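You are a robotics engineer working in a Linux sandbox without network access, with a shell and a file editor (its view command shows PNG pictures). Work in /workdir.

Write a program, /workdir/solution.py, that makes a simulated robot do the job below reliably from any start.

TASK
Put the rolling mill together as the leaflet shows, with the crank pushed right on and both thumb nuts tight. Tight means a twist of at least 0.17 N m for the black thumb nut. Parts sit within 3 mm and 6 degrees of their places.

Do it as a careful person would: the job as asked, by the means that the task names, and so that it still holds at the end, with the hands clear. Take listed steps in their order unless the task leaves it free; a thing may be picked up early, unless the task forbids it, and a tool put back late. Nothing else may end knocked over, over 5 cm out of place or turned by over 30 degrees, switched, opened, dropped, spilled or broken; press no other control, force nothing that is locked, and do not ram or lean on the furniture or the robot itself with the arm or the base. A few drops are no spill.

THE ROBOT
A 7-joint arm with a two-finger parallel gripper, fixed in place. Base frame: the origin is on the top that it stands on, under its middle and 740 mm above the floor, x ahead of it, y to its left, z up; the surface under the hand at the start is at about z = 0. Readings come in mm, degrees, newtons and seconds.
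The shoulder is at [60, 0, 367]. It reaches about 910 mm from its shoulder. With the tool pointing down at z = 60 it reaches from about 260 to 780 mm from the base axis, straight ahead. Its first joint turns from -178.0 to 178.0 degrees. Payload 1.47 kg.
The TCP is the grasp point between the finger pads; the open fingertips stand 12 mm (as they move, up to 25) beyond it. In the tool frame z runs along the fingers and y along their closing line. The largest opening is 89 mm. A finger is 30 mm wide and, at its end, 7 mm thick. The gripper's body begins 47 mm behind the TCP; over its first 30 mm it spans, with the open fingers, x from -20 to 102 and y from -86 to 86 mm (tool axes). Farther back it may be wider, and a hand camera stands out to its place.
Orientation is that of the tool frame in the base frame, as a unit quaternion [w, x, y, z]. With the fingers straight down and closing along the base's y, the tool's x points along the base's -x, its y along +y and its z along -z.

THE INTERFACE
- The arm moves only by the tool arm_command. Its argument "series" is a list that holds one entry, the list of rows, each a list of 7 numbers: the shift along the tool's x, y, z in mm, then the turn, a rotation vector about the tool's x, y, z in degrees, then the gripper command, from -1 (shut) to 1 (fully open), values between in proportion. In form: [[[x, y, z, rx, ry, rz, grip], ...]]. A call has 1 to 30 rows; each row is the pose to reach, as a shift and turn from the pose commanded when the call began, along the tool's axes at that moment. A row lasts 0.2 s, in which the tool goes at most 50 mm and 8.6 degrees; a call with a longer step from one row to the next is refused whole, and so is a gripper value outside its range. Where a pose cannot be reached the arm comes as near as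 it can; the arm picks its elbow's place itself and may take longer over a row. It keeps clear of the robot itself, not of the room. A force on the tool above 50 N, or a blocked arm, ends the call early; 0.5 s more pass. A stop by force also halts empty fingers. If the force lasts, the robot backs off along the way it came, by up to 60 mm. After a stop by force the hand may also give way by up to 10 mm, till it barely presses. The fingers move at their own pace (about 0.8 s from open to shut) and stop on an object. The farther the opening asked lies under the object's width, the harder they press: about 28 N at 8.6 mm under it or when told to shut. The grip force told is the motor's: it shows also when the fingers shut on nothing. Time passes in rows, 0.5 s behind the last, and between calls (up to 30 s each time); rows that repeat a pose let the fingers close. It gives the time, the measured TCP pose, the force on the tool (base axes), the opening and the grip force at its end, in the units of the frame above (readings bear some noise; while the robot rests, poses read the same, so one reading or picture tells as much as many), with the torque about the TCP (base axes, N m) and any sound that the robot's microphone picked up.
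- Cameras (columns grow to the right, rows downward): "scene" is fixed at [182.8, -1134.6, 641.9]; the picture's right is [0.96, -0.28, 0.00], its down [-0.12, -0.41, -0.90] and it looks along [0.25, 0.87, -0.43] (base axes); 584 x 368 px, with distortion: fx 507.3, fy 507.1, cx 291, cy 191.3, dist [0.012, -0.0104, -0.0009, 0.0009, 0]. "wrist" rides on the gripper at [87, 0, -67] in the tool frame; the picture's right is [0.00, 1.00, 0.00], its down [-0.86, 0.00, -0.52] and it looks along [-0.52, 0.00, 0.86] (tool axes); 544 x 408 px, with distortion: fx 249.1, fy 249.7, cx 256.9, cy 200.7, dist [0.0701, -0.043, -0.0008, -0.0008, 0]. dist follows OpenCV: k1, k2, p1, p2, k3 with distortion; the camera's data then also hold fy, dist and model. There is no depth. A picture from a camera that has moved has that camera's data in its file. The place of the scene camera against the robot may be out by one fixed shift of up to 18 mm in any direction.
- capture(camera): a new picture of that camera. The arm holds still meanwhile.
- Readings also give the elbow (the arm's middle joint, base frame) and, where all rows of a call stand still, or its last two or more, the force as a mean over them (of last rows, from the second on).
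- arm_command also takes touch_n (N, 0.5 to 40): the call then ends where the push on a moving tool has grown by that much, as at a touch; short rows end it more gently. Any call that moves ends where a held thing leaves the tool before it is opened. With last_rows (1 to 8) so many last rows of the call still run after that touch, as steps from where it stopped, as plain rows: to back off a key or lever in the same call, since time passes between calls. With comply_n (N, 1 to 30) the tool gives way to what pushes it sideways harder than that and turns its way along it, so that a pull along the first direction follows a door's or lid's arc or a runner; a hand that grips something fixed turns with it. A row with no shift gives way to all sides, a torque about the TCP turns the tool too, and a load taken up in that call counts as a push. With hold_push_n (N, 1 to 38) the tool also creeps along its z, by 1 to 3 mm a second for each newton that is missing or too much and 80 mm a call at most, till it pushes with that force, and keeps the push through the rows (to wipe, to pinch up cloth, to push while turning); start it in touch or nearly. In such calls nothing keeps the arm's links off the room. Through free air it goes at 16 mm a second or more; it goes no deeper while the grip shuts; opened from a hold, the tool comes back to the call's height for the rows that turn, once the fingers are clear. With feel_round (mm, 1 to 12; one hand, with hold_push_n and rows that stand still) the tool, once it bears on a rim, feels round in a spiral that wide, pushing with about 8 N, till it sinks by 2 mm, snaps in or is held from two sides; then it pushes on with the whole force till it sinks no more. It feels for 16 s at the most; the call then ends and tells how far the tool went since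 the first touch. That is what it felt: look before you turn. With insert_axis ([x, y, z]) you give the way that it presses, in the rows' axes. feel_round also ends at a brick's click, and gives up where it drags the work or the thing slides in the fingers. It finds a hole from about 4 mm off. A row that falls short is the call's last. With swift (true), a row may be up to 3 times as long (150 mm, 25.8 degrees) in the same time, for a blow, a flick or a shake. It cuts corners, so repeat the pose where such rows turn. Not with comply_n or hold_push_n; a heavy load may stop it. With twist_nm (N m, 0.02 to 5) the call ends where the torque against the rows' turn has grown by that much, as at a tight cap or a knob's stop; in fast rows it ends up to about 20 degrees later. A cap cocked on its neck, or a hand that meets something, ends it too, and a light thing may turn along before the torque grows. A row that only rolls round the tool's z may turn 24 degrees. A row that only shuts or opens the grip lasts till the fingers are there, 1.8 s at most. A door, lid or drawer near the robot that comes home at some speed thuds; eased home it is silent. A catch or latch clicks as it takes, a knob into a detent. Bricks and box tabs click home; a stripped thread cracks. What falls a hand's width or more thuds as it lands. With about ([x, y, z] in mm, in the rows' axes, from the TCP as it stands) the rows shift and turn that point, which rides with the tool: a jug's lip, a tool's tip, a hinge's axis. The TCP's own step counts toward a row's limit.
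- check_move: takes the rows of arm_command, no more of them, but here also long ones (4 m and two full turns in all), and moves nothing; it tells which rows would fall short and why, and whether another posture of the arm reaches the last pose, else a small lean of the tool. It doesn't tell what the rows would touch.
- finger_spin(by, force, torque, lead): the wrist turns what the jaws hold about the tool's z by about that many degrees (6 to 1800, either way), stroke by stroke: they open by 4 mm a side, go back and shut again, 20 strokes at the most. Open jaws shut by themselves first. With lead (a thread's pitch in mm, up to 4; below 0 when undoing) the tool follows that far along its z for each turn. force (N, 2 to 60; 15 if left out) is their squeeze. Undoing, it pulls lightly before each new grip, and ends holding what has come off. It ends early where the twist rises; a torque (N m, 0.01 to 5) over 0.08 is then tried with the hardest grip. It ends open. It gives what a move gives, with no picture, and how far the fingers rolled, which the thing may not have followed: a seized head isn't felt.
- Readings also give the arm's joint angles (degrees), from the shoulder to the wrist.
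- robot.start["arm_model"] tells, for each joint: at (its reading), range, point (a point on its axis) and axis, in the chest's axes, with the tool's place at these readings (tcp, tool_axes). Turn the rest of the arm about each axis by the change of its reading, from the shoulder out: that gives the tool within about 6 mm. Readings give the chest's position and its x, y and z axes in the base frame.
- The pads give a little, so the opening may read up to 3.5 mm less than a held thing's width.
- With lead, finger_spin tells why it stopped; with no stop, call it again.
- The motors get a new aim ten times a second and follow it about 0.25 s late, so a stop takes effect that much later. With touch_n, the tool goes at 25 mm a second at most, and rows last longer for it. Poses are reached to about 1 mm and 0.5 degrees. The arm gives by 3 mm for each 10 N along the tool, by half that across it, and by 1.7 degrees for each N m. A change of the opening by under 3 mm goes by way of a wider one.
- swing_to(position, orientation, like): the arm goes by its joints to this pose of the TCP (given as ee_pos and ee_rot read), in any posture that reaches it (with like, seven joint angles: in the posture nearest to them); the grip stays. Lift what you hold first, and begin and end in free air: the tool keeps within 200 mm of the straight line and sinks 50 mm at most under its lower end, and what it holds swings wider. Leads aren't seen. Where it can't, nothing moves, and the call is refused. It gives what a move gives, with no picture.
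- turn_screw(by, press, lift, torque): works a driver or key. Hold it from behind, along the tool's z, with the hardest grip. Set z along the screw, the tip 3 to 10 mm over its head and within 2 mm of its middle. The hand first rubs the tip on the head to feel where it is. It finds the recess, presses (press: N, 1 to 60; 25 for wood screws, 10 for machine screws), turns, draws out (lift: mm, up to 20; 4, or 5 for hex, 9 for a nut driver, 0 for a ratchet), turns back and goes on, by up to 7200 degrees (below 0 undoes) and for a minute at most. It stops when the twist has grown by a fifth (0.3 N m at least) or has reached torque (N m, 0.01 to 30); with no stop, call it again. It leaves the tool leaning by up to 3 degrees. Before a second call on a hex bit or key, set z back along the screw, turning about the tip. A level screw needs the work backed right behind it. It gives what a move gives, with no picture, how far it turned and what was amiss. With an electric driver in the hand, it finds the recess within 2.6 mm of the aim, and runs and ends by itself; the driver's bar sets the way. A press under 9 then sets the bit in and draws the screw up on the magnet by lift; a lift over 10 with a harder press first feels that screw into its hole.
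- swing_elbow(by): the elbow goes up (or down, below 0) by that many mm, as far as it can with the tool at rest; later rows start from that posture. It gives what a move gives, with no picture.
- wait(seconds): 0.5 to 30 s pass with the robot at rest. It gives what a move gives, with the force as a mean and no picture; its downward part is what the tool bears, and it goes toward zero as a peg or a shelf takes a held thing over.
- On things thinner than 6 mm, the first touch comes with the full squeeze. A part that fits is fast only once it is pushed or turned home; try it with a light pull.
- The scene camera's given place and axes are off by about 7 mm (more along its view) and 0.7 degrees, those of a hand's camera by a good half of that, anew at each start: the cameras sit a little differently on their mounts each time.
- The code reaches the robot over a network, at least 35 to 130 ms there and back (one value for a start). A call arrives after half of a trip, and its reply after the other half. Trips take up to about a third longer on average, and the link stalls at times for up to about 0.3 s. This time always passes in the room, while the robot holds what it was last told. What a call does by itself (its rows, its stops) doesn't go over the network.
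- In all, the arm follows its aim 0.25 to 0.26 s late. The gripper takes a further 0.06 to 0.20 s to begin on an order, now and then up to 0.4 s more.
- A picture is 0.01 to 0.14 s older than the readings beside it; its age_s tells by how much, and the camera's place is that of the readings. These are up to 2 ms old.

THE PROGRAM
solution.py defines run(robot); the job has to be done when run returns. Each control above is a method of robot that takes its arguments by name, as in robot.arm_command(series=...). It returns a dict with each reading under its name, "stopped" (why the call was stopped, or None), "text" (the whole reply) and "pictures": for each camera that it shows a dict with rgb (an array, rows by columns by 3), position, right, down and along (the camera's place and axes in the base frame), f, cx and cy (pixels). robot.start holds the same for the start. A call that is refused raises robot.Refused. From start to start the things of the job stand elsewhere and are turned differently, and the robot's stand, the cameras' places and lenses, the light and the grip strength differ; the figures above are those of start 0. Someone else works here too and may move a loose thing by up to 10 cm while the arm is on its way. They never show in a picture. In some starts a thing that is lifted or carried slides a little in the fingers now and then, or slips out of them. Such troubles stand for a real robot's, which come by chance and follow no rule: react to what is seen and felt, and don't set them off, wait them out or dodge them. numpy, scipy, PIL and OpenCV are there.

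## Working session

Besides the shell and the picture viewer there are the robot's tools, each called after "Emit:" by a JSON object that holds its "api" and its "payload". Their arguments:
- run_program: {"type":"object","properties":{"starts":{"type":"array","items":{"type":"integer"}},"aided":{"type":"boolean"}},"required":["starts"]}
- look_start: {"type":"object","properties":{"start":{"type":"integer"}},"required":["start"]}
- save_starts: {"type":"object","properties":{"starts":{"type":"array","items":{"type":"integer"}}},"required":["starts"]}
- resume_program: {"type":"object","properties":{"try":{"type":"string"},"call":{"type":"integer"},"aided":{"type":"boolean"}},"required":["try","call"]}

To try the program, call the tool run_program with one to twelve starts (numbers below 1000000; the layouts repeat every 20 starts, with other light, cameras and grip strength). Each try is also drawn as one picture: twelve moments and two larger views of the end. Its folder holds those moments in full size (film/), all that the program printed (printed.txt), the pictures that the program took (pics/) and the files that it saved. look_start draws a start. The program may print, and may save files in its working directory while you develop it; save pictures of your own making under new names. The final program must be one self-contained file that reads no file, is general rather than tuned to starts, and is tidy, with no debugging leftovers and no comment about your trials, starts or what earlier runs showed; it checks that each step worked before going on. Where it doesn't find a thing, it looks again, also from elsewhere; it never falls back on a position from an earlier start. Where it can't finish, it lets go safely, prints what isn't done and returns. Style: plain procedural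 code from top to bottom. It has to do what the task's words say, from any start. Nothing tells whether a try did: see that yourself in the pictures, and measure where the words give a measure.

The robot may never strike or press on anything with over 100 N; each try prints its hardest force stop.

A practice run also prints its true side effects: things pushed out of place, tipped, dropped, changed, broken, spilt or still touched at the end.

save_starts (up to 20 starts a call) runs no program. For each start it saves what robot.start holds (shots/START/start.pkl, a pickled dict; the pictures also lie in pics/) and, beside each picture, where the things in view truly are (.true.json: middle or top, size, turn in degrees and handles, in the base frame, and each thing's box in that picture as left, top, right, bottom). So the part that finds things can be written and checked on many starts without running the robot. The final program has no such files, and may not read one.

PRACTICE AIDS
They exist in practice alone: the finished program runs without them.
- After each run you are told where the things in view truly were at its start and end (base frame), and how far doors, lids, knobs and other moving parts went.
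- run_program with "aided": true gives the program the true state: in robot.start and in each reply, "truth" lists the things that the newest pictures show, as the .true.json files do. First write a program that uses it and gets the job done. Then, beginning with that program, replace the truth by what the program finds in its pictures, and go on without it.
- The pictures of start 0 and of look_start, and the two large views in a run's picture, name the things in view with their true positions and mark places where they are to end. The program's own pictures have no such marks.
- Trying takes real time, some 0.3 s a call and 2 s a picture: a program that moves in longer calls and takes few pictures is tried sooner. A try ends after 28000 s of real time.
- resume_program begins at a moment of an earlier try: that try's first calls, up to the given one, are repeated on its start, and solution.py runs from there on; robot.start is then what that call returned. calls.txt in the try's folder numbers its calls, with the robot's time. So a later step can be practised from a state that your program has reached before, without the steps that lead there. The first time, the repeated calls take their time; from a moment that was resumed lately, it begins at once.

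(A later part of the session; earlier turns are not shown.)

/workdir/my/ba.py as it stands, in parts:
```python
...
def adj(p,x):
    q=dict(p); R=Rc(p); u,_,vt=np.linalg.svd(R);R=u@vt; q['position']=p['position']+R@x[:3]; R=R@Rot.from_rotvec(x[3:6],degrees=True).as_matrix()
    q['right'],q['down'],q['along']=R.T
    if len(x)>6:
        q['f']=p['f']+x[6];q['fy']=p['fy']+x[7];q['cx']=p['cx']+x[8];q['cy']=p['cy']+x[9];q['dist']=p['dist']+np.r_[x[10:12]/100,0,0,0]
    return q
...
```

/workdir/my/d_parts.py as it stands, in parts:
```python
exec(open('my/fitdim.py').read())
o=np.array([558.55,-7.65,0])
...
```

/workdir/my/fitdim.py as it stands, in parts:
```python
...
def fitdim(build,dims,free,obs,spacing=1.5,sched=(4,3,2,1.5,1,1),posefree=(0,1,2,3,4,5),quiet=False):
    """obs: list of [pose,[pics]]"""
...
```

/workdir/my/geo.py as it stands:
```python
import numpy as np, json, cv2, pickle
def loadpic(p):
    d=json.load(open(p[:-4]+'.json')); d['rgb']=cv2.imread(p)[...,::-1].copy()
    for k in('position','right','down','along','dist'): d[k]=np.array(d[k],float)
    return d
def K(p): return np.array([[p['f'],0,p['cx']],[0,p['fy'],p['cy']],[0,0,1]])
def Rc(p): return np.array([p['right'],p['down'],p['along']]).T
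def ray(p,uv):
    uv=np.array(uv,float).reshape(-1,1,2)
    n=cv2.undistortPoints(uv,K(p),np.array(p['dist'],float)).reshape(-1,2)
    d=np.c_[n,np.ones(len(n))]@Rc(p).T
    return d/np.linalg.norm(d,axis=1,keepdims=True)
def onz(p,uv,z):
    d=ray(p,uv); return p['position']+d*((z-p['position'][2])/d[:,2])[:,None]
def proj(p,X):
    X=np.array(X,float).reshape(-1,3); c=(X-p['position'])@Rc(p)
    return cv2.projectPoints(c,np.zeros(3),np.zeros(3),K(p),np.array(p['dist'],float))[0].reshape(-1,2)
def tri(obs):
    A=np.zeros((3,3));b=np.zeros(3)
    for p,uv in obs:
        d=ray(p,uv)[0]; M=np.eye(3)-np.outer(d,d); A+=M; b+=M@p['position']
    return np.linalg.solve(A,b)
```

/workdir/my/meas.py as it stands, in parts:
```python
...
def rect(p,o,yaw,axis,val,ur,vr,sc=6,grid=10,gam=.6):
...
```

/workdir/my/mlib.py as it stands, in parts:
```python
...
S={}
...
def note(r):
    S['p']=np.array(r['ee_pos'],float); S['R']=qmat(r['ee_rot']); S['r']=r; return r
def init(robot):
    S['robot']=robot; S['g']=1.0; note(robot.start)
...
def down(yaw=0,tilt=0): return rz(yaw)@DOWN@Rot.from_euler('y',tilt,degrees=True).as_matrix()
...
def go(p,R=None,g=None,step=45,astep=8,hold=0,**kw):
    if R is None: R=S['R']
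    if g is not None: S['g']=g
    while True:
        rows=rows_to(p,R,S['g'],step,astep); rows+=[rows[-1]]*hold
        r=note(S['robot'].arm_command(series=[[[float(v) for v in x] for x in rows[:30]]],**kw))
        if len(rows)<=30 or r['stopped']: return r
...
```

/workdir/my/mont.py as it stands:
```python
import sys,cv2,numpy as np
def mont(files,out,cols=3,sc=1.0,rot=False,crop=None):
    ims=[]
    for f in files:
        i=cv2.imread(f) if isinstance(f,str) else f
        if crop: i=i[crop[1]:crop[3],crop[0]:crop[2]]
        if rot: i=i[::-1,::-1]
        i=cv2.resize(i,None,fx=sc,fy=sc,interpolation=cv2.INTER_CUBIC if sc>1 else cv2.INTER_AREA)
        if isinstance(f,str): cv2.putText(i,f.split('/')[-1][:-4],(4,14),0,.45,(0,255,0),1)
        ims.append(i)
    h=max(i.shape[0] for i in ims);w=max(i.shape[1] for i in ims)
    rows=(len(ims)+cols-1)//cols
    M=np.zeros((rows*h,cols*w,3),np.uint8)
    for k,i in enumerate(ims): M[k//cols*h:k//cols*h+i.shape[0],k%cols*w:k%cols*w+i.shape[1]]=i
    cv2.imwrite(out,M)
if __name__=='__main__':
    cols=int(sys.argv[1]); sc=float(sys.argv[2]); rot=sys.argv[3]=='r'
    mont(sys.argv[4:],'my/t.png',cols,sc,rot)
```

Emit:
{"api": "run_program", "payload": {"starts": [5,12]}}

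```text
start 5: the program ran to its end; ended at 104 s after 64 calls; force stops 0; side effects: none; picture: runs/007_start5/film.png
truly, at the start (base frame, mm): rolling mill frame middle [518.0, -30.0, 74.0], turned 64.0 degrees; bronze bearing block middle [447.0, -161.0, 20.0], turned -80.0 degrees; bronze bearing block middle [158.0, -225.0, 24.0], turned -61.0 degrees; bronze bearing block middle [238.0, -236.0, 24.0], turned -69.0 degrees; bronze bearing block middle [274.0, -342.0, 21.0], turned -145.0 degrees; long shaft roller middle [178.0, -76.0, 28.0], turned 45.0 degrees; steel pressure block middle [382.0, -238.0, 11.0], turned -97.0 degrees; grooved roller middle [214.0, -132.0, 28.0], turned 45.0 degrees; steel pressure block middle [325.0, -198.0, 14.0], turned -169.0 degrees; yellow gear guard middle [261.0, 52.0, 13.0], turned -160.0 degrees; mill top plate middle [405.0, 112.0, 12.0], turned 136.0 degrees; brass adjusting gear middle [577.0, 154.0, 21.0], turned 35.0 degrees; brass adjusting gear middle [647.0, 203.0, 21.0], turned 35.0 degrees; red adjusting handle middle [650.0, 408.0, 34.0], turned 56.0 degrees; rolling mill crank middle [669.0, 317.0, 37.0], turned -168.0 degrees; black thumb nut middle [666.0, 91.0, 16.0], turned -9.0 degrees
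truly, at the end (base frame, mm): rolling mill frame middle [518.0, -30.0, 74.0], turned 64.0 degrees; bronze bearing block middle [447.0, -161.0, 20.0], turned -80.0 degrees; bronze bearing block middle [158.0, -225.0, 24.0], turned -61.0 degrees; bronze bearing block middle [238.0, -236.0, 24.0], turned -69.0 degrees; bronze bearing block middle [274.0, -342.0, 21.0], turned -145.0 degrees; long shaft roller middle [178.0, -76.0, 28.0], turned 45.0 degrees; steel pressure block middle [382.0, -238.0, 11.0], turned -97.0 degrees; grooved roller middle [214.0, -132.0, 28.0], turned 45.0 degrees; steel pressure block middle [325.0, -198.0, 14.0], turned -169.0 degrees; yellow gear guard middle [261.0, 52.0, 13.0], turned -160.0 degrees; mill top plate middle [405.0, 112.0, 12.0], turned 136.0 degrees; brass adjusting gear middle [577.0, 154.0, 21.0], turned 35.0 degrees; brass adjusting gear middle [647.0, 203.0, 21.0], turned 35.0 degrees; red adjusting handle middle [650.0, 408.0, 34.0], turned 56.0 degrees; rolling mill crank middle [669.0, 317.0, 37.0], turned -168.0 degrees; black thumb nut middle [666.0, 91.0, 16.0], turned -9.0 degrees
skip mill top plate 0 0
skip mill top plate 90 35
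skip mill top plate 45 55
skip mill top plate 135 40
skip mill top plate 180 45
skip mill top plate 70 60
skip brass adjusting gear 20 0
skip brass adjusting gear 60 35
skip brass adjusting gear -10 35
skip brass adjusting gear 60 62
skip black thumb nut 20 5
skip black thumb nut 0 40
skip black thumb nut 60 66
skip black thumb nut 40 72
skip black thumb nut 90 40
skip black thumb nut -20 68
skip red adjusting handle 35 28
skip red adjusting handle 60 65
skip red adjusting handle 30 50
skip rolling mill crank 25 22
16

start 12: the program ran to its end; ended at 34 s after 34 calls; force stops 0; side effects: none; picture: runs/007_start12/film.png
truly, at the start (base frame, mm): rolling mill frame middle [256.0, 412.0, 74.0], turned 84.0 degrees; bronze bearing block middle [440.0, 142.0, 24.0], turned -5.0 degrees; bronze bearing block middle [489.0, 213.0, 20.0], turned 103.0 degrees; bronze bearing block middle [434.0, 323.0, 16.0], turned 11.0 degrees; bronze bearing block middle [201.0, 296.0, 16.0], turned -52.0 degrees; long shaft roller middle [226.0, 133.0, 28.0], turned 90.0 degrees; steel pressure block middle [376.0, 108.0, 14.0], turned 159.0 degrees; grooved roller middle [291.0, 119.0, 28.0], turned 90.0 degrees; steel pressure block middle [507.0, 24.0, 6.0], turned -11.0 degrees; yellow gear guard middle [368.0, -78.0, 54.0], turned 171.0 degrees; mill top plate middle [416.0, 478.0, 16.0], turned 86.0 degrees; brass adjusting gear middle [360.0, 575.0, 21.0], turned 88.0 degrees; brass adjusting gear middle [363.0, 660.0, 21.0], turned 88.0 degrees; red adjusting handle middle [483.0, 629.0, 26.0], turned -28.0 degrees; rolling mill crank middle [272.0, 788.0, 37.0], turned 84.0 degrees; black thumb nut middle [300.0, 541.0, 16.0], turned 72.0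 degrees
truly, at the end (base frame, mm): rolling mill frame middle [256.0, 412.0, 74.0], turned 84.0 degrees; bronze bearing block middle [440.0, 142.0, 24.0], turned -5.0 degrees; bronze bearing block middle [489.0, 213.0, 20.0], turned 103.0 degrees; bronze bearing block middle [201.0, 296.0, 16.0], turned -52.0 degrees; long shaft roller middle [226.0, 133.0, 28.0], turned 90.0 degrees; steel pressure block middle [376.0, 108.0, 14.0], turned 159.0 degrees; grooved roller middle [291.0, 119.0, 28.0], turned 90.0 degrees; steel pressure block middle [507.0, 24.0, 6.0], turned -11.0 degrees; yellow gear guard middle [368.0, -78.0, 54.0], turned 171.0 degrees; mill top plate middle [416.0, 478.0, 16.0], turned 86.0 degrees; red adjusting handle middle [483.0, 629.0, 26.0], turned -28.0 degrees; black thumb nut middle [420.0, 672.0, 16.0], turned 2.0 degrees
```

```bash
cd /workdir; python3 -c "
import sys,glob,pickle; sys.path.insert(0,'my')
from meas import *
L=pickle.load(open('runs/007_start12/log.pkl','rb'))
ims=[]
for l in L: print(l[1:4],l[5],l[6])
for i in (0,2,4,5):
    l=L[i]; ims.append(rect(l[4],np.array(l[5]),26-90,'x',15,(-90,90),(-35,160),sc=2.5))
mont(ims,'my/t.png',4)
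mont([rect(L[6][4],np.array(L[6][5]),26,'y',-5,(-120,70),(-35,200),sc=3),rect(L[7][4],np.array(L[7][5]),26,'y',-50,(-120,70),(-35,200),sc=3),L[0][4]['rgb'][...,::-1].copy()],'my/t2.png',3)
"
```

```text
(-64, 1, 88.7) [640.8, -202.6, 313.9] [0.001, 0.53, 0.848, 0.002]
(-64, 0.5, 66.9) [641.0, -202.6, 315.1] [0.001, 0.53, 0.848, 0.002]
(-64, 0, 44.0) [640.9, -202.3, 314.9] [0.001, 0.531, 0.848, 0.001]
(-64, -0.4, 26.8) [641.8, -202.2, 314.0] [-0.001, 0.527, 0.85, -0.002]
(-64, -0.7, 12.7) [640.9, -202.7, 316.0] [-0.001, 0.531, 0.848, -0.002]
(-64, -1, 0.0) [641.5, -202.5, 314.7] [0.001, 0.531, 0.848, 0.002]
(26, -1, 0.0) [640.4, -201.0, 315.0] [-0.002, -0.091, 0.996, 0.0]
(26, 1, 89.0) [640.5, -201.0, 314.9] [-0.002, -0.091, 0.996, 0.0]
```

View /workdir/my/t.png

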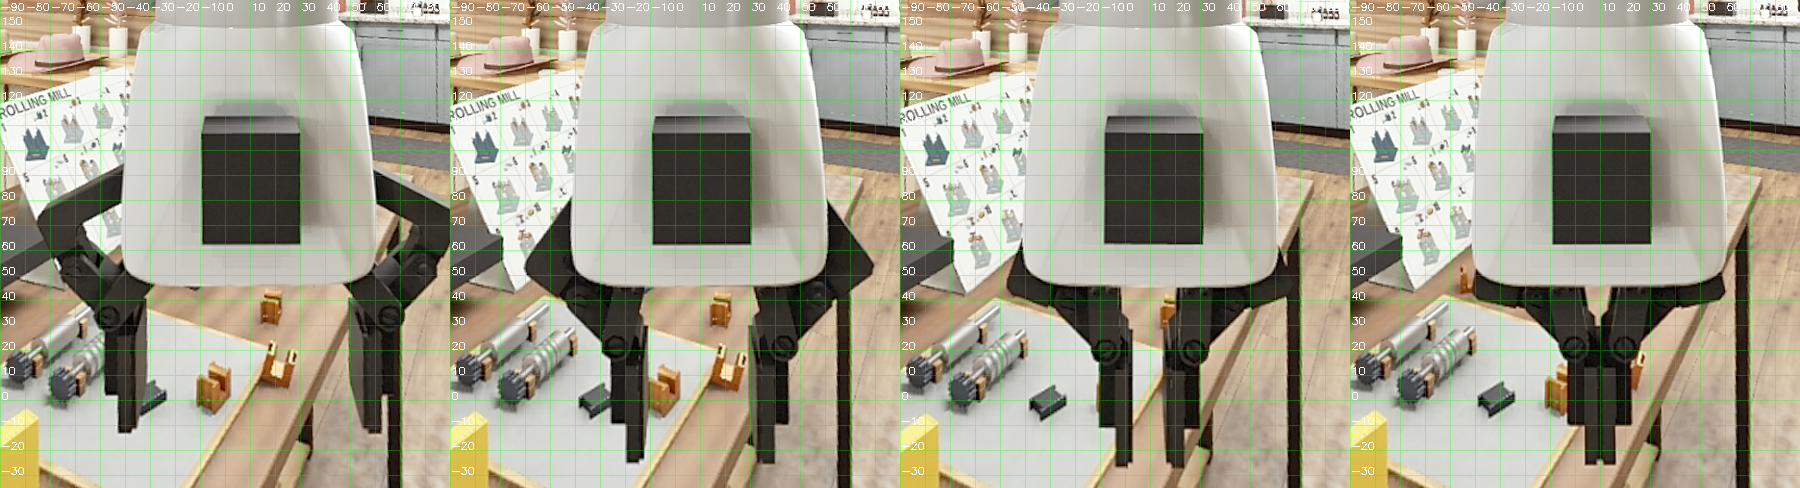

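View /workdir/my/t2.png

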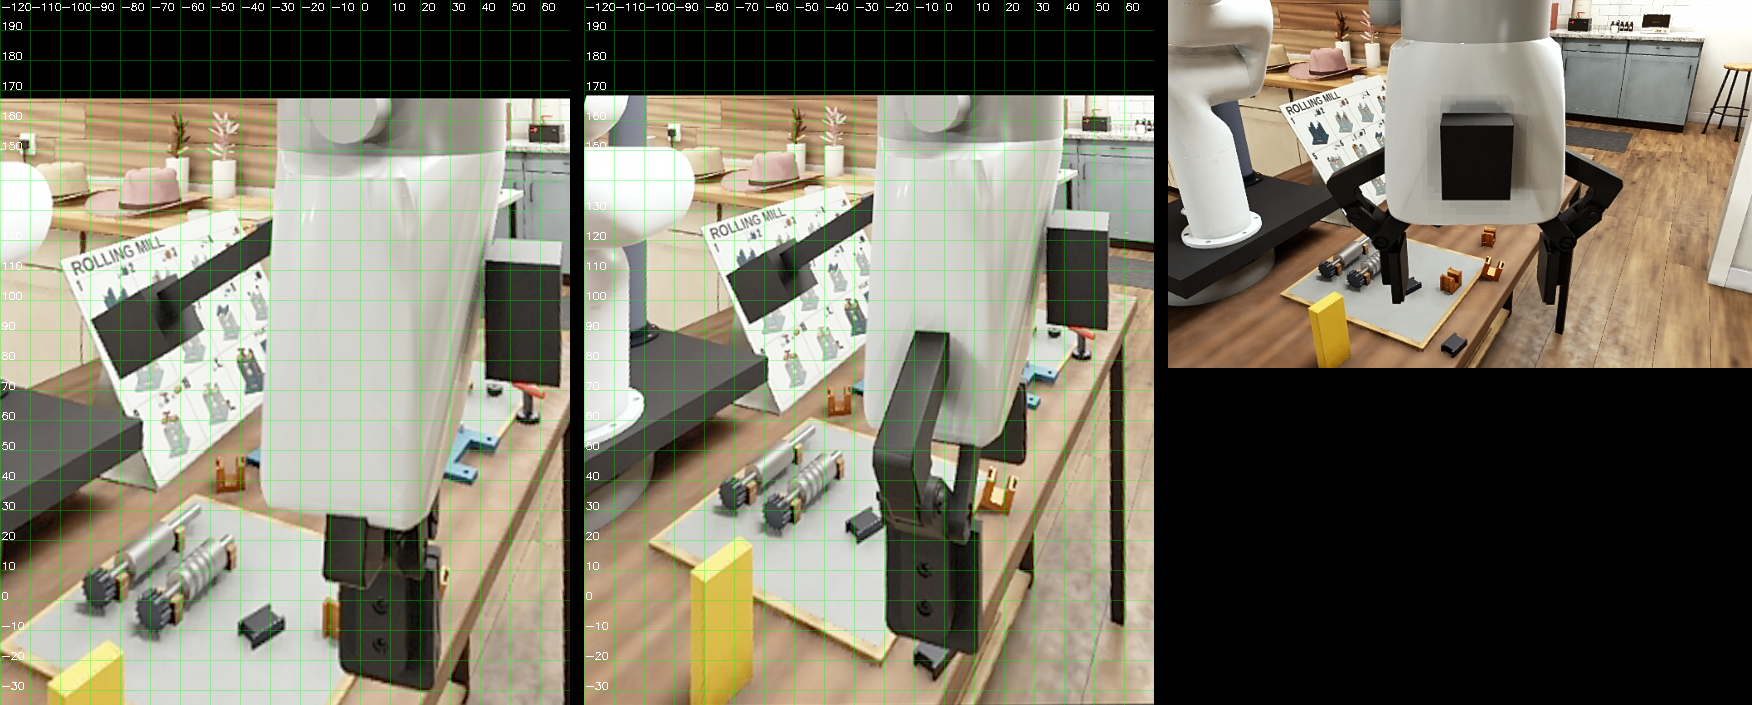

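```bash
cd /workdir
cat > my/e5.py <<'E'
def run(robot):
    init(robot)
    go([450,-100,300],down(0),hold=2)
    def cmd(rows,tag,**kw):
        p0=S['p'].copy();R0=S['R'].copy()
        r=note(robot.arm_command(series=[[[float(v) for v in x] for x in rows]],**kw))
        print(tag,r['clock'],r['ee_pos'],'d',(R0.T@(S['p']-p0)).round(2),'rot',Rot.from_matrix(R0.T@S['R']).as_rotvec(degrees=True).round(2),r['ft_force'],r.get('mean force'),r['finger_gap'])
        return r
    for i in range(3): cmd([[0,0,0,0,0,0,1]],'zero')
    for i in range(2): cmd([[0,0,0,0,0,0,1]]*4,'zero4')
    for i in range(6): cmd([[.2,0,0,0,0,0,1]],'x.2')
    for i in range(6): cmd([[-.2,0,0,0,0,0,1]],'x-.2')
    for i in range(4): cmd([[0,.5,0,0,0,0,1]],'y.5')
    for i in range(4): cmd([[0,-.5,0,0,0,0,1]],'y-.5')
    for i in range(8): cmd([[0,0,5,0,0,0,1]],'z5')
    for i in range(3): cmd([[0,0,-20,0,0,0,1]],'z-20')
    for i in range(3): cmd([[0,0,20,0,0,0,1]],'z20 touch',touch_n=5)
    for i in range(3): cmd([[0,0,0,.3,0,0,1]],'rx.3')
    for i in range(3): r=cmd([[0,0,0,0,0,.3,1]],'rz.3')
    print(r['text']); print([k for k in r])
    r=robot.check_move(series=[[[0,0,50,0,0,0,1],[-500,0,50,0,0,0,1]]]); print(r)
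    r=robot.check_move(series=[[[0,0,0,0,0,170,1],[0,0,0,0,0,340,1]]]); print(r['text'])
    r=robot.wait(seconds=.5); print(r['text'])
    import os,time,sys; print(os.getcwd(),os.listdir('.'),os.cpu_count(),os.path.exists('/workdir/my'),sys.version); t=time.time(); a=np.random.rand(2000,2000); np.sin(a).sum(); print(time.time()-t)
E
cat my/mlib.py my/e5.py > solution.py
```

```text
(no output)
```

Emit:
{"api": "run_program", "payload": {"starts": [7]}}

```text
start 7: the program ran to its end; ended at 42 s after 49 calls; force stops 0; side effects: none; picture: runs/008_start7/film.png
truly, at the start (base frame, mm): rolling mill frame middle [566.0, -20.0, 74.0], turned 121.0 degrees; bronze bearing block middle [493.0, -280.0, 24.0], turned -44.0 degrees; bronze bearing block middle [421.0, -430.0, 16.0], turned 81.0 degrees; bronze bearing block middle [356.0, -454.0, 16.0], turned -36.0 degrees; bronze bearing block middle [423.0, -79.0, 24.0], turned 45.0 degrees; long shaft roller middle [320.0, -113.0, 28.0], turned 45.0 degrees; steel pressure block middle [713.0, -86.0, 6.0], turned 84.0 degrees; grooved roller middle [356.0, -168.0, 28.0], turned 45.0 degrees; steel pressure block middle [457.0, -244.0, 14.0], turned -54.0 degrees; yellow gear guard middle [252.0, -313.0, 54.0], turned 179.0 degrees; mill top plate middle [667.0, 141.0, 28.0], turned -103.0 degrees; brass adjusting gear middle [751.0, 71.0, 21.0], turned 44.0 degrees; brass adjusting gear middle [812.0, 130.0, 21.0], turned 44.0 degrees; red adjusting handle middle [784.0, 312.0, 34.0], turned -86.0 degrees; rolling mill crank middle [854.0, 223.0, 37.0], turned -90.0 degrees; black thumb nut middle [670.0, -131.0, 8.0], turned 4.0 degrees
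truly, at the end (base frame, mm): rolling mill frame middle [566.0, -20.0, 74.0], turned 121.0 degrees; bronze bearing block middle [493.0, -280.0, 24.0], turned -44.0 degrees; bronze bearing block middle [421.0, -430.0, 16.0], turned 81.0 degrees; bronze bearing block middle [356.0, -454.0, 16.0], turned -36.0 degrees; bronze bearing block middle [423.0, -79.0, 24.0], turned 45.0 degrees; long shaft roller middle [320.0, -113.0, 28.0], turned 45.0 degrees; steel pressure block middle [713.0, -86.0, 6.0], turned 84.0 degrees; grooved roller middle [356.0, -168.0, 28.0], turned 45.0 degrees; steel pressure block middle [457.0, -244.0, 14.0], turned -54.0 degrees; yellow gear guard middle [252.0, -313.0, 54.0], turned 179.0 degrees; mill top plate middle [667.0, 141.0, 28.0], turned -103.0 degrees; brass adjusting gear middle [751.0, 71.0, 21.0], turned 44.0 degrees; brass adjusting gear middle [812.0, 130.0, 21.0], turned 44.0 degrees; red adjusting handle middle [784.0, 312.0, 34.0], turned -86.0 degrees; rolling mill crank middle [854.0, 223.0, 37.0], turned -90.0 degrees; black thumb nut middle [670.0, -131.0, 8.0], turned 4.0 degrees
 d [-0.3  0.3 20.5] rot [0. 0. 0.] [0.3, -0.5, 0.4] None 88.8
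z20 touch 35.9 [450.3, -99.8, 259.8] d [-0.8  0.2 19.7] rot [0.   0.   0.11] [0.5, 0.0, -0.5] None 88.8
rx.3 36.7 [450.5, -99.7, 260.0] d [-0.2  0.1 -0.2] rot [ 0.    0.   -0.11] [0.7, -0.1, -0.3] None 88.8
rx.3 37.5 [450.5, -99.6, 260.0] d [-0.   0.1  0. ] rot [ 0.46 -0.11 -0.  ] [-0.1, -0.5, -0.2] None 88.8
rx.3 38.3 [450.4, -100.6, 260.0] d [ 0.1  -1.    0.01] rot [ 0.57 -0.11 -0.  ] [-0.4, 0.1, 0.2] None 88.8
rz.3 39.1 [450.2, -100.1, 259.9] d [0.2  0.5  0.09] rot [0.   0.   0.46] [-0.2, -1.2, -0.1] None 88.8
rz.3 39.9 [450.3, -100.3, 259.9] d [-0.1 -0.2  0. ] rot [0. 0. 0.] [-0.8, -0.4, 0.3] None 88.8
rz.3 40.7 [450.2, -100.3, 259.8] d [0.1 0.  0.1] rot [0.   0.01 0.69] [-0.7, -0.8, -1.5] None 88.8
clock: 40.7
ee_pos: [450.2, -100.3, 259.8]
ee_rot: [0.002, 0.009, 1.0, -0.009]
ft_force: [-0.7, -0.8, -1.5]
ft_torque: [0.05, -0.04, 0.0]
finger_gap: 88.8
gripper_force: 0.1
joint angles: [-102.6, -53.9, 75.9, 133.0, 53.7, 74.2, 125.8]
elbow: [161.2, 214.3, 552.7]
joints allow a turn about the tool's z of: [60.0, -340.0]
chest position: [-0.0, 0.2, 367.0]
chest axes: [[1.0, 0.0, 0.0], [0.0, 1.0, 0.0], [0.0, 0.0, 1.0]]
['stopped', 'text', 'clock', 'ee_pos', 'ee_rot', 'ft_force', 'ft_torque', 'finger_gap', 'gripper_force', 'joint angles', 'elbow', "joints allow a turn about the tool's z of", 'chest position', 'chest axes', 'pictures']
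{'stopped': None, 'text': 'would fall short: row 2 (row 2: joint 1 at its end (1 is at the shoulder); short by 180.0 mm and 0.0 degrees; no clear posture reaches the last pose from here)', 'would fall short': 'row 2 (row 2: joint 1 at its end (1 is at the shoulder); short by 180.0 mm and 0.0 degrees; no clear posture reaches the last pose from here)', 'pictures': {}}
would fall short: row 1, 2 (row 1: joint 2, 7 at its end (1 is at the shoulder); short by 2.0 mm and 104.0 degrees; another posture of the arm reaches the last pose)
clock: 42.1
ee_pos: [450.3, -100.3, 259.8]
ee_rot: [0.002, 0.008, 1.0, -0.009]
ft_force: [-0.3, -0.3, 0.0]
mean force: [-0.09, -0.09, 0.03]
ft_torque: [-0.02, 0.02, 0.01]
finger_gap: 88.8
gripper_force: 0.1
joint angles: [-102.6, -53.9, 75.9, 133.0, 53.7, 74.1, 125.7]
elbow: [161.2, 214.3, 552.7]
chest position: [-0.0, 0.2, 367.0]
chest axes: [[1.0, 0.0, 0.0], [0.0, 1.0, 0.0], [0.0, 0.0, 1.0]]
/workdir/runs/008_start7 ['.link', 'solution.py', 'printed.txt', 'pics'] 2 True 3.13.15 (main, Aug  5 2026, 12:25:43) [GCC 15.3.0]
0.10289311408996582
```

```bash
cd /workdir; head -48 runs/008_start7/printed.txt | cut -c1-170
```

```text
zero 2.0 [450.1, -99.3, 299.8] d [0. 0. 0.] rot [0. 0. 0.] [0.3, 0.3, 0.1] [0.23, -0.26, -0.03] 88.8
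zero 2.8 [450.1, -99.3, 299.8] d [0. 0. 0.] rot [0. 0. 0.] [0.1, -1.0, 0.3] [-0.09, -0.12, -0.12] 88.8
zero 3.6 [450.1, -99.2, 299.8] d [-0.   0.1  0. ] rot [0. 0. 0.] [1.5, 0.0, 0.1] [-0.05, 0.01, -0.37] 88.8
zero4 5.0 [450.1, -99.2, 299.8] d [0. 0. 0.] rot [0. 0. 0.] [1.3, 0.5, 0.2] [0.2, 0.17, -0.26] 88.8
zero4 6.4 [450.1, -99.2, 299.8] d [0. 0. 0.] rot [0. 0. 0.] [0.3, -0.2, 1.0] [-0.02, 0.05, -0.11] 88.8
x.2 7.2 [449.1, -100.4, 299.9] d [ 1.  -1.2 -0.1] rot [0. 0. 0.] [0.3, -0.1, 0.0] None 88.8
x.2 8.0 [449.1, -100.4, 299.8] d [0.  0.  0.1] rot [0. 0. 0.] [-1.1, -0.1, 1.2] None 88.8
x.2 8.8 [449.1, -100.4, 299.8] d [0. 0. 0.] rot [0. 0. 0.] [-0.5, 0.0, -0.7] None 88.8
x.2 9.7 [449.1, -100.4, 299.8] d [0. 0. 0.] rot [0. 0. 0.] [1.1, 0.6, 0.1] None 88.8
x.2 10.5 [449.1, -100.4, 299.8] d [0. 0. 0.] rot [0. 0. 0.] [-0.7, -0.2, 0.0] None 88.8
x.2 11.3 [449.0, -99.5, 299.9] d [ 0.1  0.9 -0.1] rot [0. 0. 0.] [0.0, 0.3, -0.1] None 88.8
x-.2 12.1 [449.0, -99.5, 299.9] d [0. 0. 0.] rot [0. 0. 0.] [0.7, -0.7, 0.1] None 88.8
x-.2 12.9 [449.0, -99.5, 299.9] d [0. 0. 0.] rot [0. 0. 0.] [0.0, -0.3, -0.6] None 88.8
x-.2 13.7 [449.0, -99.5, 299.9] d [0. 0. 0.] rot [0. 0. 0.] [-0.3, -0.2, 0.1] None 88.8
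x-.2 14.5 [449.0, -99.5, 299.9] d [0. 0. 0.] rot [0. 0. 0.] [-0.9, -0.3, 0.1] None 88.8
x-.2 15.3 [450.1, -99.3, 300.0] d [-1.1  0.2 -0.1] rot [0. 0. 0.] [-0.6, -0.5, 0.8] None 88.8
x-.2 16.1 [450.1, -99.3, 300.0] d [0. 0. 0.] rot [0. 0. 0.] [-0.5, 0.0, 0.7] None 88.8
y.5 16.9 [450.1, -99.3, 300.0] d [0. 0. 0.] rot [0. 0. 0.] [0.6, 0.6, 0.0] None 88.8
y.5 17.7 [450.1, -99.3, 300.0] d [0. 0. 0.] rot [0. 0. 0.] [-0.1, 0.2, -0.3] None 88.8
y.5 18.6 [449.9, -98.3, 299.8] d [0.2 1.  0.2] rot [0. 0. 0.] [-0.1, -0.5, 0.2] None 88.8
y.5 19.4 [449.8, -98.3, 299.7] d [0.1 0.  0.1] rot [0. 0. 0.] [0.6, 0.2, -0.9] None 88.8
y-.5 20.2 [449.9, -98.3, 299.7] d [-0.1 -0.   0. ] rot [0. 0. 0.] [0.1, 0.9, 0.6] None 88.8
y-.5 21.0 [449.8, -99.4, 299.7] d [ 0.1 -1.1  0. ] rot [0.   0.   0.11] [-0.5, 0.3, -0.3] None 88.8
y-.5 21.8 [449.9, -99.3, 299.7] d [-0.1  0.1  0. ] rot [ 0.    0.   -0.11] [0.1, 1.0, -1.1] None 88.8
y-.5 22.6 [450.3, -100.3, 299.6] d [-0.4 -1.   0.1] rot [0. 0. 0.] [0.5, 0.4, 0.6] None 88.8
z5 23.4 [449.7, -100.3, 295.0] d [0.6 0.  4.6] rot [0. 0. 0.] [0.7, 0.0, 0.0] None 88.8
z5 24.4 [449.4, -100.5, 289.4] d [ 0.3 -0.2  5.6] rot [0. 0. 0.] [-0.6, -0.2, 0.5] None 88.8
z5 25.1 [449.3, -100.5, 284.6] d [0.1 0.  4.8] rot [0.   0.   0.11] [1.1, 0.0, -0.1] None 88.8
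z5 26.0 [449.6, -99.5, 279.6] d [-0.3  1.   5. ] rot [ 0.    0.   -0.11] [-1.0, -0.7, 0.3] None 88.8
z5 26.8 [449.8, -100.0, 274.7] d [-0.2 -0.5  4.9] rot [0. 0. 0.] [-0.3, -0.2, 0.5] None 88.8
z5 27.6 [449.9, -100.0, 269.8] d [-0.1 -0.   4.9] rot [0.   0.   0.11] [0.9, 0.8, -0.4] None 88.8
z5 28.4 [450.0, -100.1, 265.2] d [-0.1 -0.1  4.6] rot [0. 0. 0.] [-0.8, -0.1, -0.2] None 88.8
z5 29.2 [450.0, -100.1, 260.2] d [0. 0. 5.] rot [0. 0. 0.] [0.1, 0.4, 0.0] None 88.8
z-20 30.0 [449.7, -99.6, 280.1] d [  0.3   0.5 -19.9] rot [ 0.   -0.11 -0.11] [0.0, 0.4, 0.6] None 88.8
z-20 30.8 [449.2, -100.5, 299.9] d [  0.46  -0.9  -19.8 ] rot [0. 0. 0.] [-0.1, -0.4, 0.3] None 88.8
z-20 31.6 [449.0, -100.3, 320.8] d [  0.16   0.2  -20.9 ] rot [0. 0. 0.] [0.3, 0.1, 0.1] None 88.8
z20 touch 33.0 [449.2, -100.3, 300.0] d [-0.16 -0.   20.8 ] rot [-0.    0.11 -0.  ] [0.5, 0.1, 0.0] None 88.8
z20 touch 34.5 [449.5, -100.0, 279.5] d [-0.3  0.3 20.5] rot [0. 0. 0.] [0.3, -0.5, 0.4] None 88.8
z20 touch 35.9 [450.3, -99.8, 259.8] d [-0.8  0.2 19.7] rot [0.   0.   0.11] [0.5, 0.0, -0.5] None 88.8
rx.3 36.7 [450.5, -99.7, 260.0] d [-0.2  0.1 -0.2] rot [ 0.    0.   -0.11] [0.7, -0.1, -0.3] None 88.8
rx.3 37.5 [450.5, -99.6, 260.0] d [-0.   0.1  0. ] rot [ 0.46 -0.11 -0.  ] [-0.1, -0.5, -0.2] None 88.8
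rx.3 38.3 [450.4, -100.6, 260.0] d [ 0.1  -1.    0.01] rot [ 0.57 -0.11 -0.  ] [-0.4, 0.1, 0.2] None 88.8
rz.3 39.1 [450.2, -100.1, 259.9] d [0.2  0.5  0.09] rot [0.   0.   0.46] [-0.2, -1.2, -0.1] None 88.8
rz.3 39.9 [450.3, -100.3, 259.9] d [-0.1 -0.2  0. ] rot [0. 0. 0.] [-0.8, -0.4, 0.3] None 88.8
rz.3 40.7 [450.2, -100.3, 259.8] d [0.1 0.  0.1] rot [0.   0.01 0.69] [-0.7, -0.8, -1.5] None 88.8
clock: 40.7
ee_pos: [450.2, -100.3, 259.8]
ee_rot: [0.002, 0.009, 1.0, -0.009]
```

```bash
cd /workdir
cat > my/d5.py <<'E'
exec(open('my/fitdim.py').read())
L=pickle.load(open('runs/007_start5/log.pkl','rb'))
src=open('my/ba.py').read()
exec(src[src.index('sift='):src.index('def adj')].replace('pics','RAW').replace('sift=','RAW=[l[4] for l in L];sift=',1))
def res(x):
    P=[adj(p,x) for p in RAW]; r=[]
    for i,j,a,b in M:
        da,db=ray(P[i],a),ray(P[j],b); t=P[i]['position']-P[j]['position']; t/=np.linalg.norm(t)
        r.append(np.cross(da,db)@t/np.sqrt((np.cross(da,t)**2).sum(1)+(np.cross(db,t)**2).sum(1))*250)
    return np.concatenate(r)
r=least_squares(res,np.zeros(6),loss='soft_l1'); r=least_squares(res,r.x,loss='cauchy',f_scale=.3); print(r.x.round(3),np.median(abs(r.fun)))
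P=[adj(p,r.x) for p in RAW]; pickle.dump(P,open('my/P5.pkl','wb'))
for i,l in enumerate(L): print(i,l[:4])
mont([p['rgb'][...,::-1].copy() for p in P[4:]],'my/t.png',4,1.7,True,(127,100,387,300))
E
python3 my/d5.py
```

```text
23 321
[-2.181  3.738 -2.966  0.191 -0.043  0.014] 0.25516438027870453
0 ('frame', 84.0, 35, 230)
1 ('frame', 174.0, 35, 230)
2 ('frame', 264.0, 35, 230)
3 ('frame', 354.0, 35, 230)
4 ('mill top plate', 0, 50, 165)
5 ('mill top plate', -60, 30, 165)
6 ('red adjusting handle', 0, 65, 155)
7 ('red adjusting handle', -20, 45, 145)
8 ('rolling mill crank', 12, 66, 155)
9 ('rolling mill crank', 60, 62, 155)
10 ('rolling mill crank', -20, 60, 155)
11 ('rolling mill crank', 30, 45, 145)
12 ('rolling mill crank', 85, 50, 145)
13 ('tray', 30, 25, 300)
14 ('tray', 80, 35, 300)
15 ('tray', -20, 35, 300)
```

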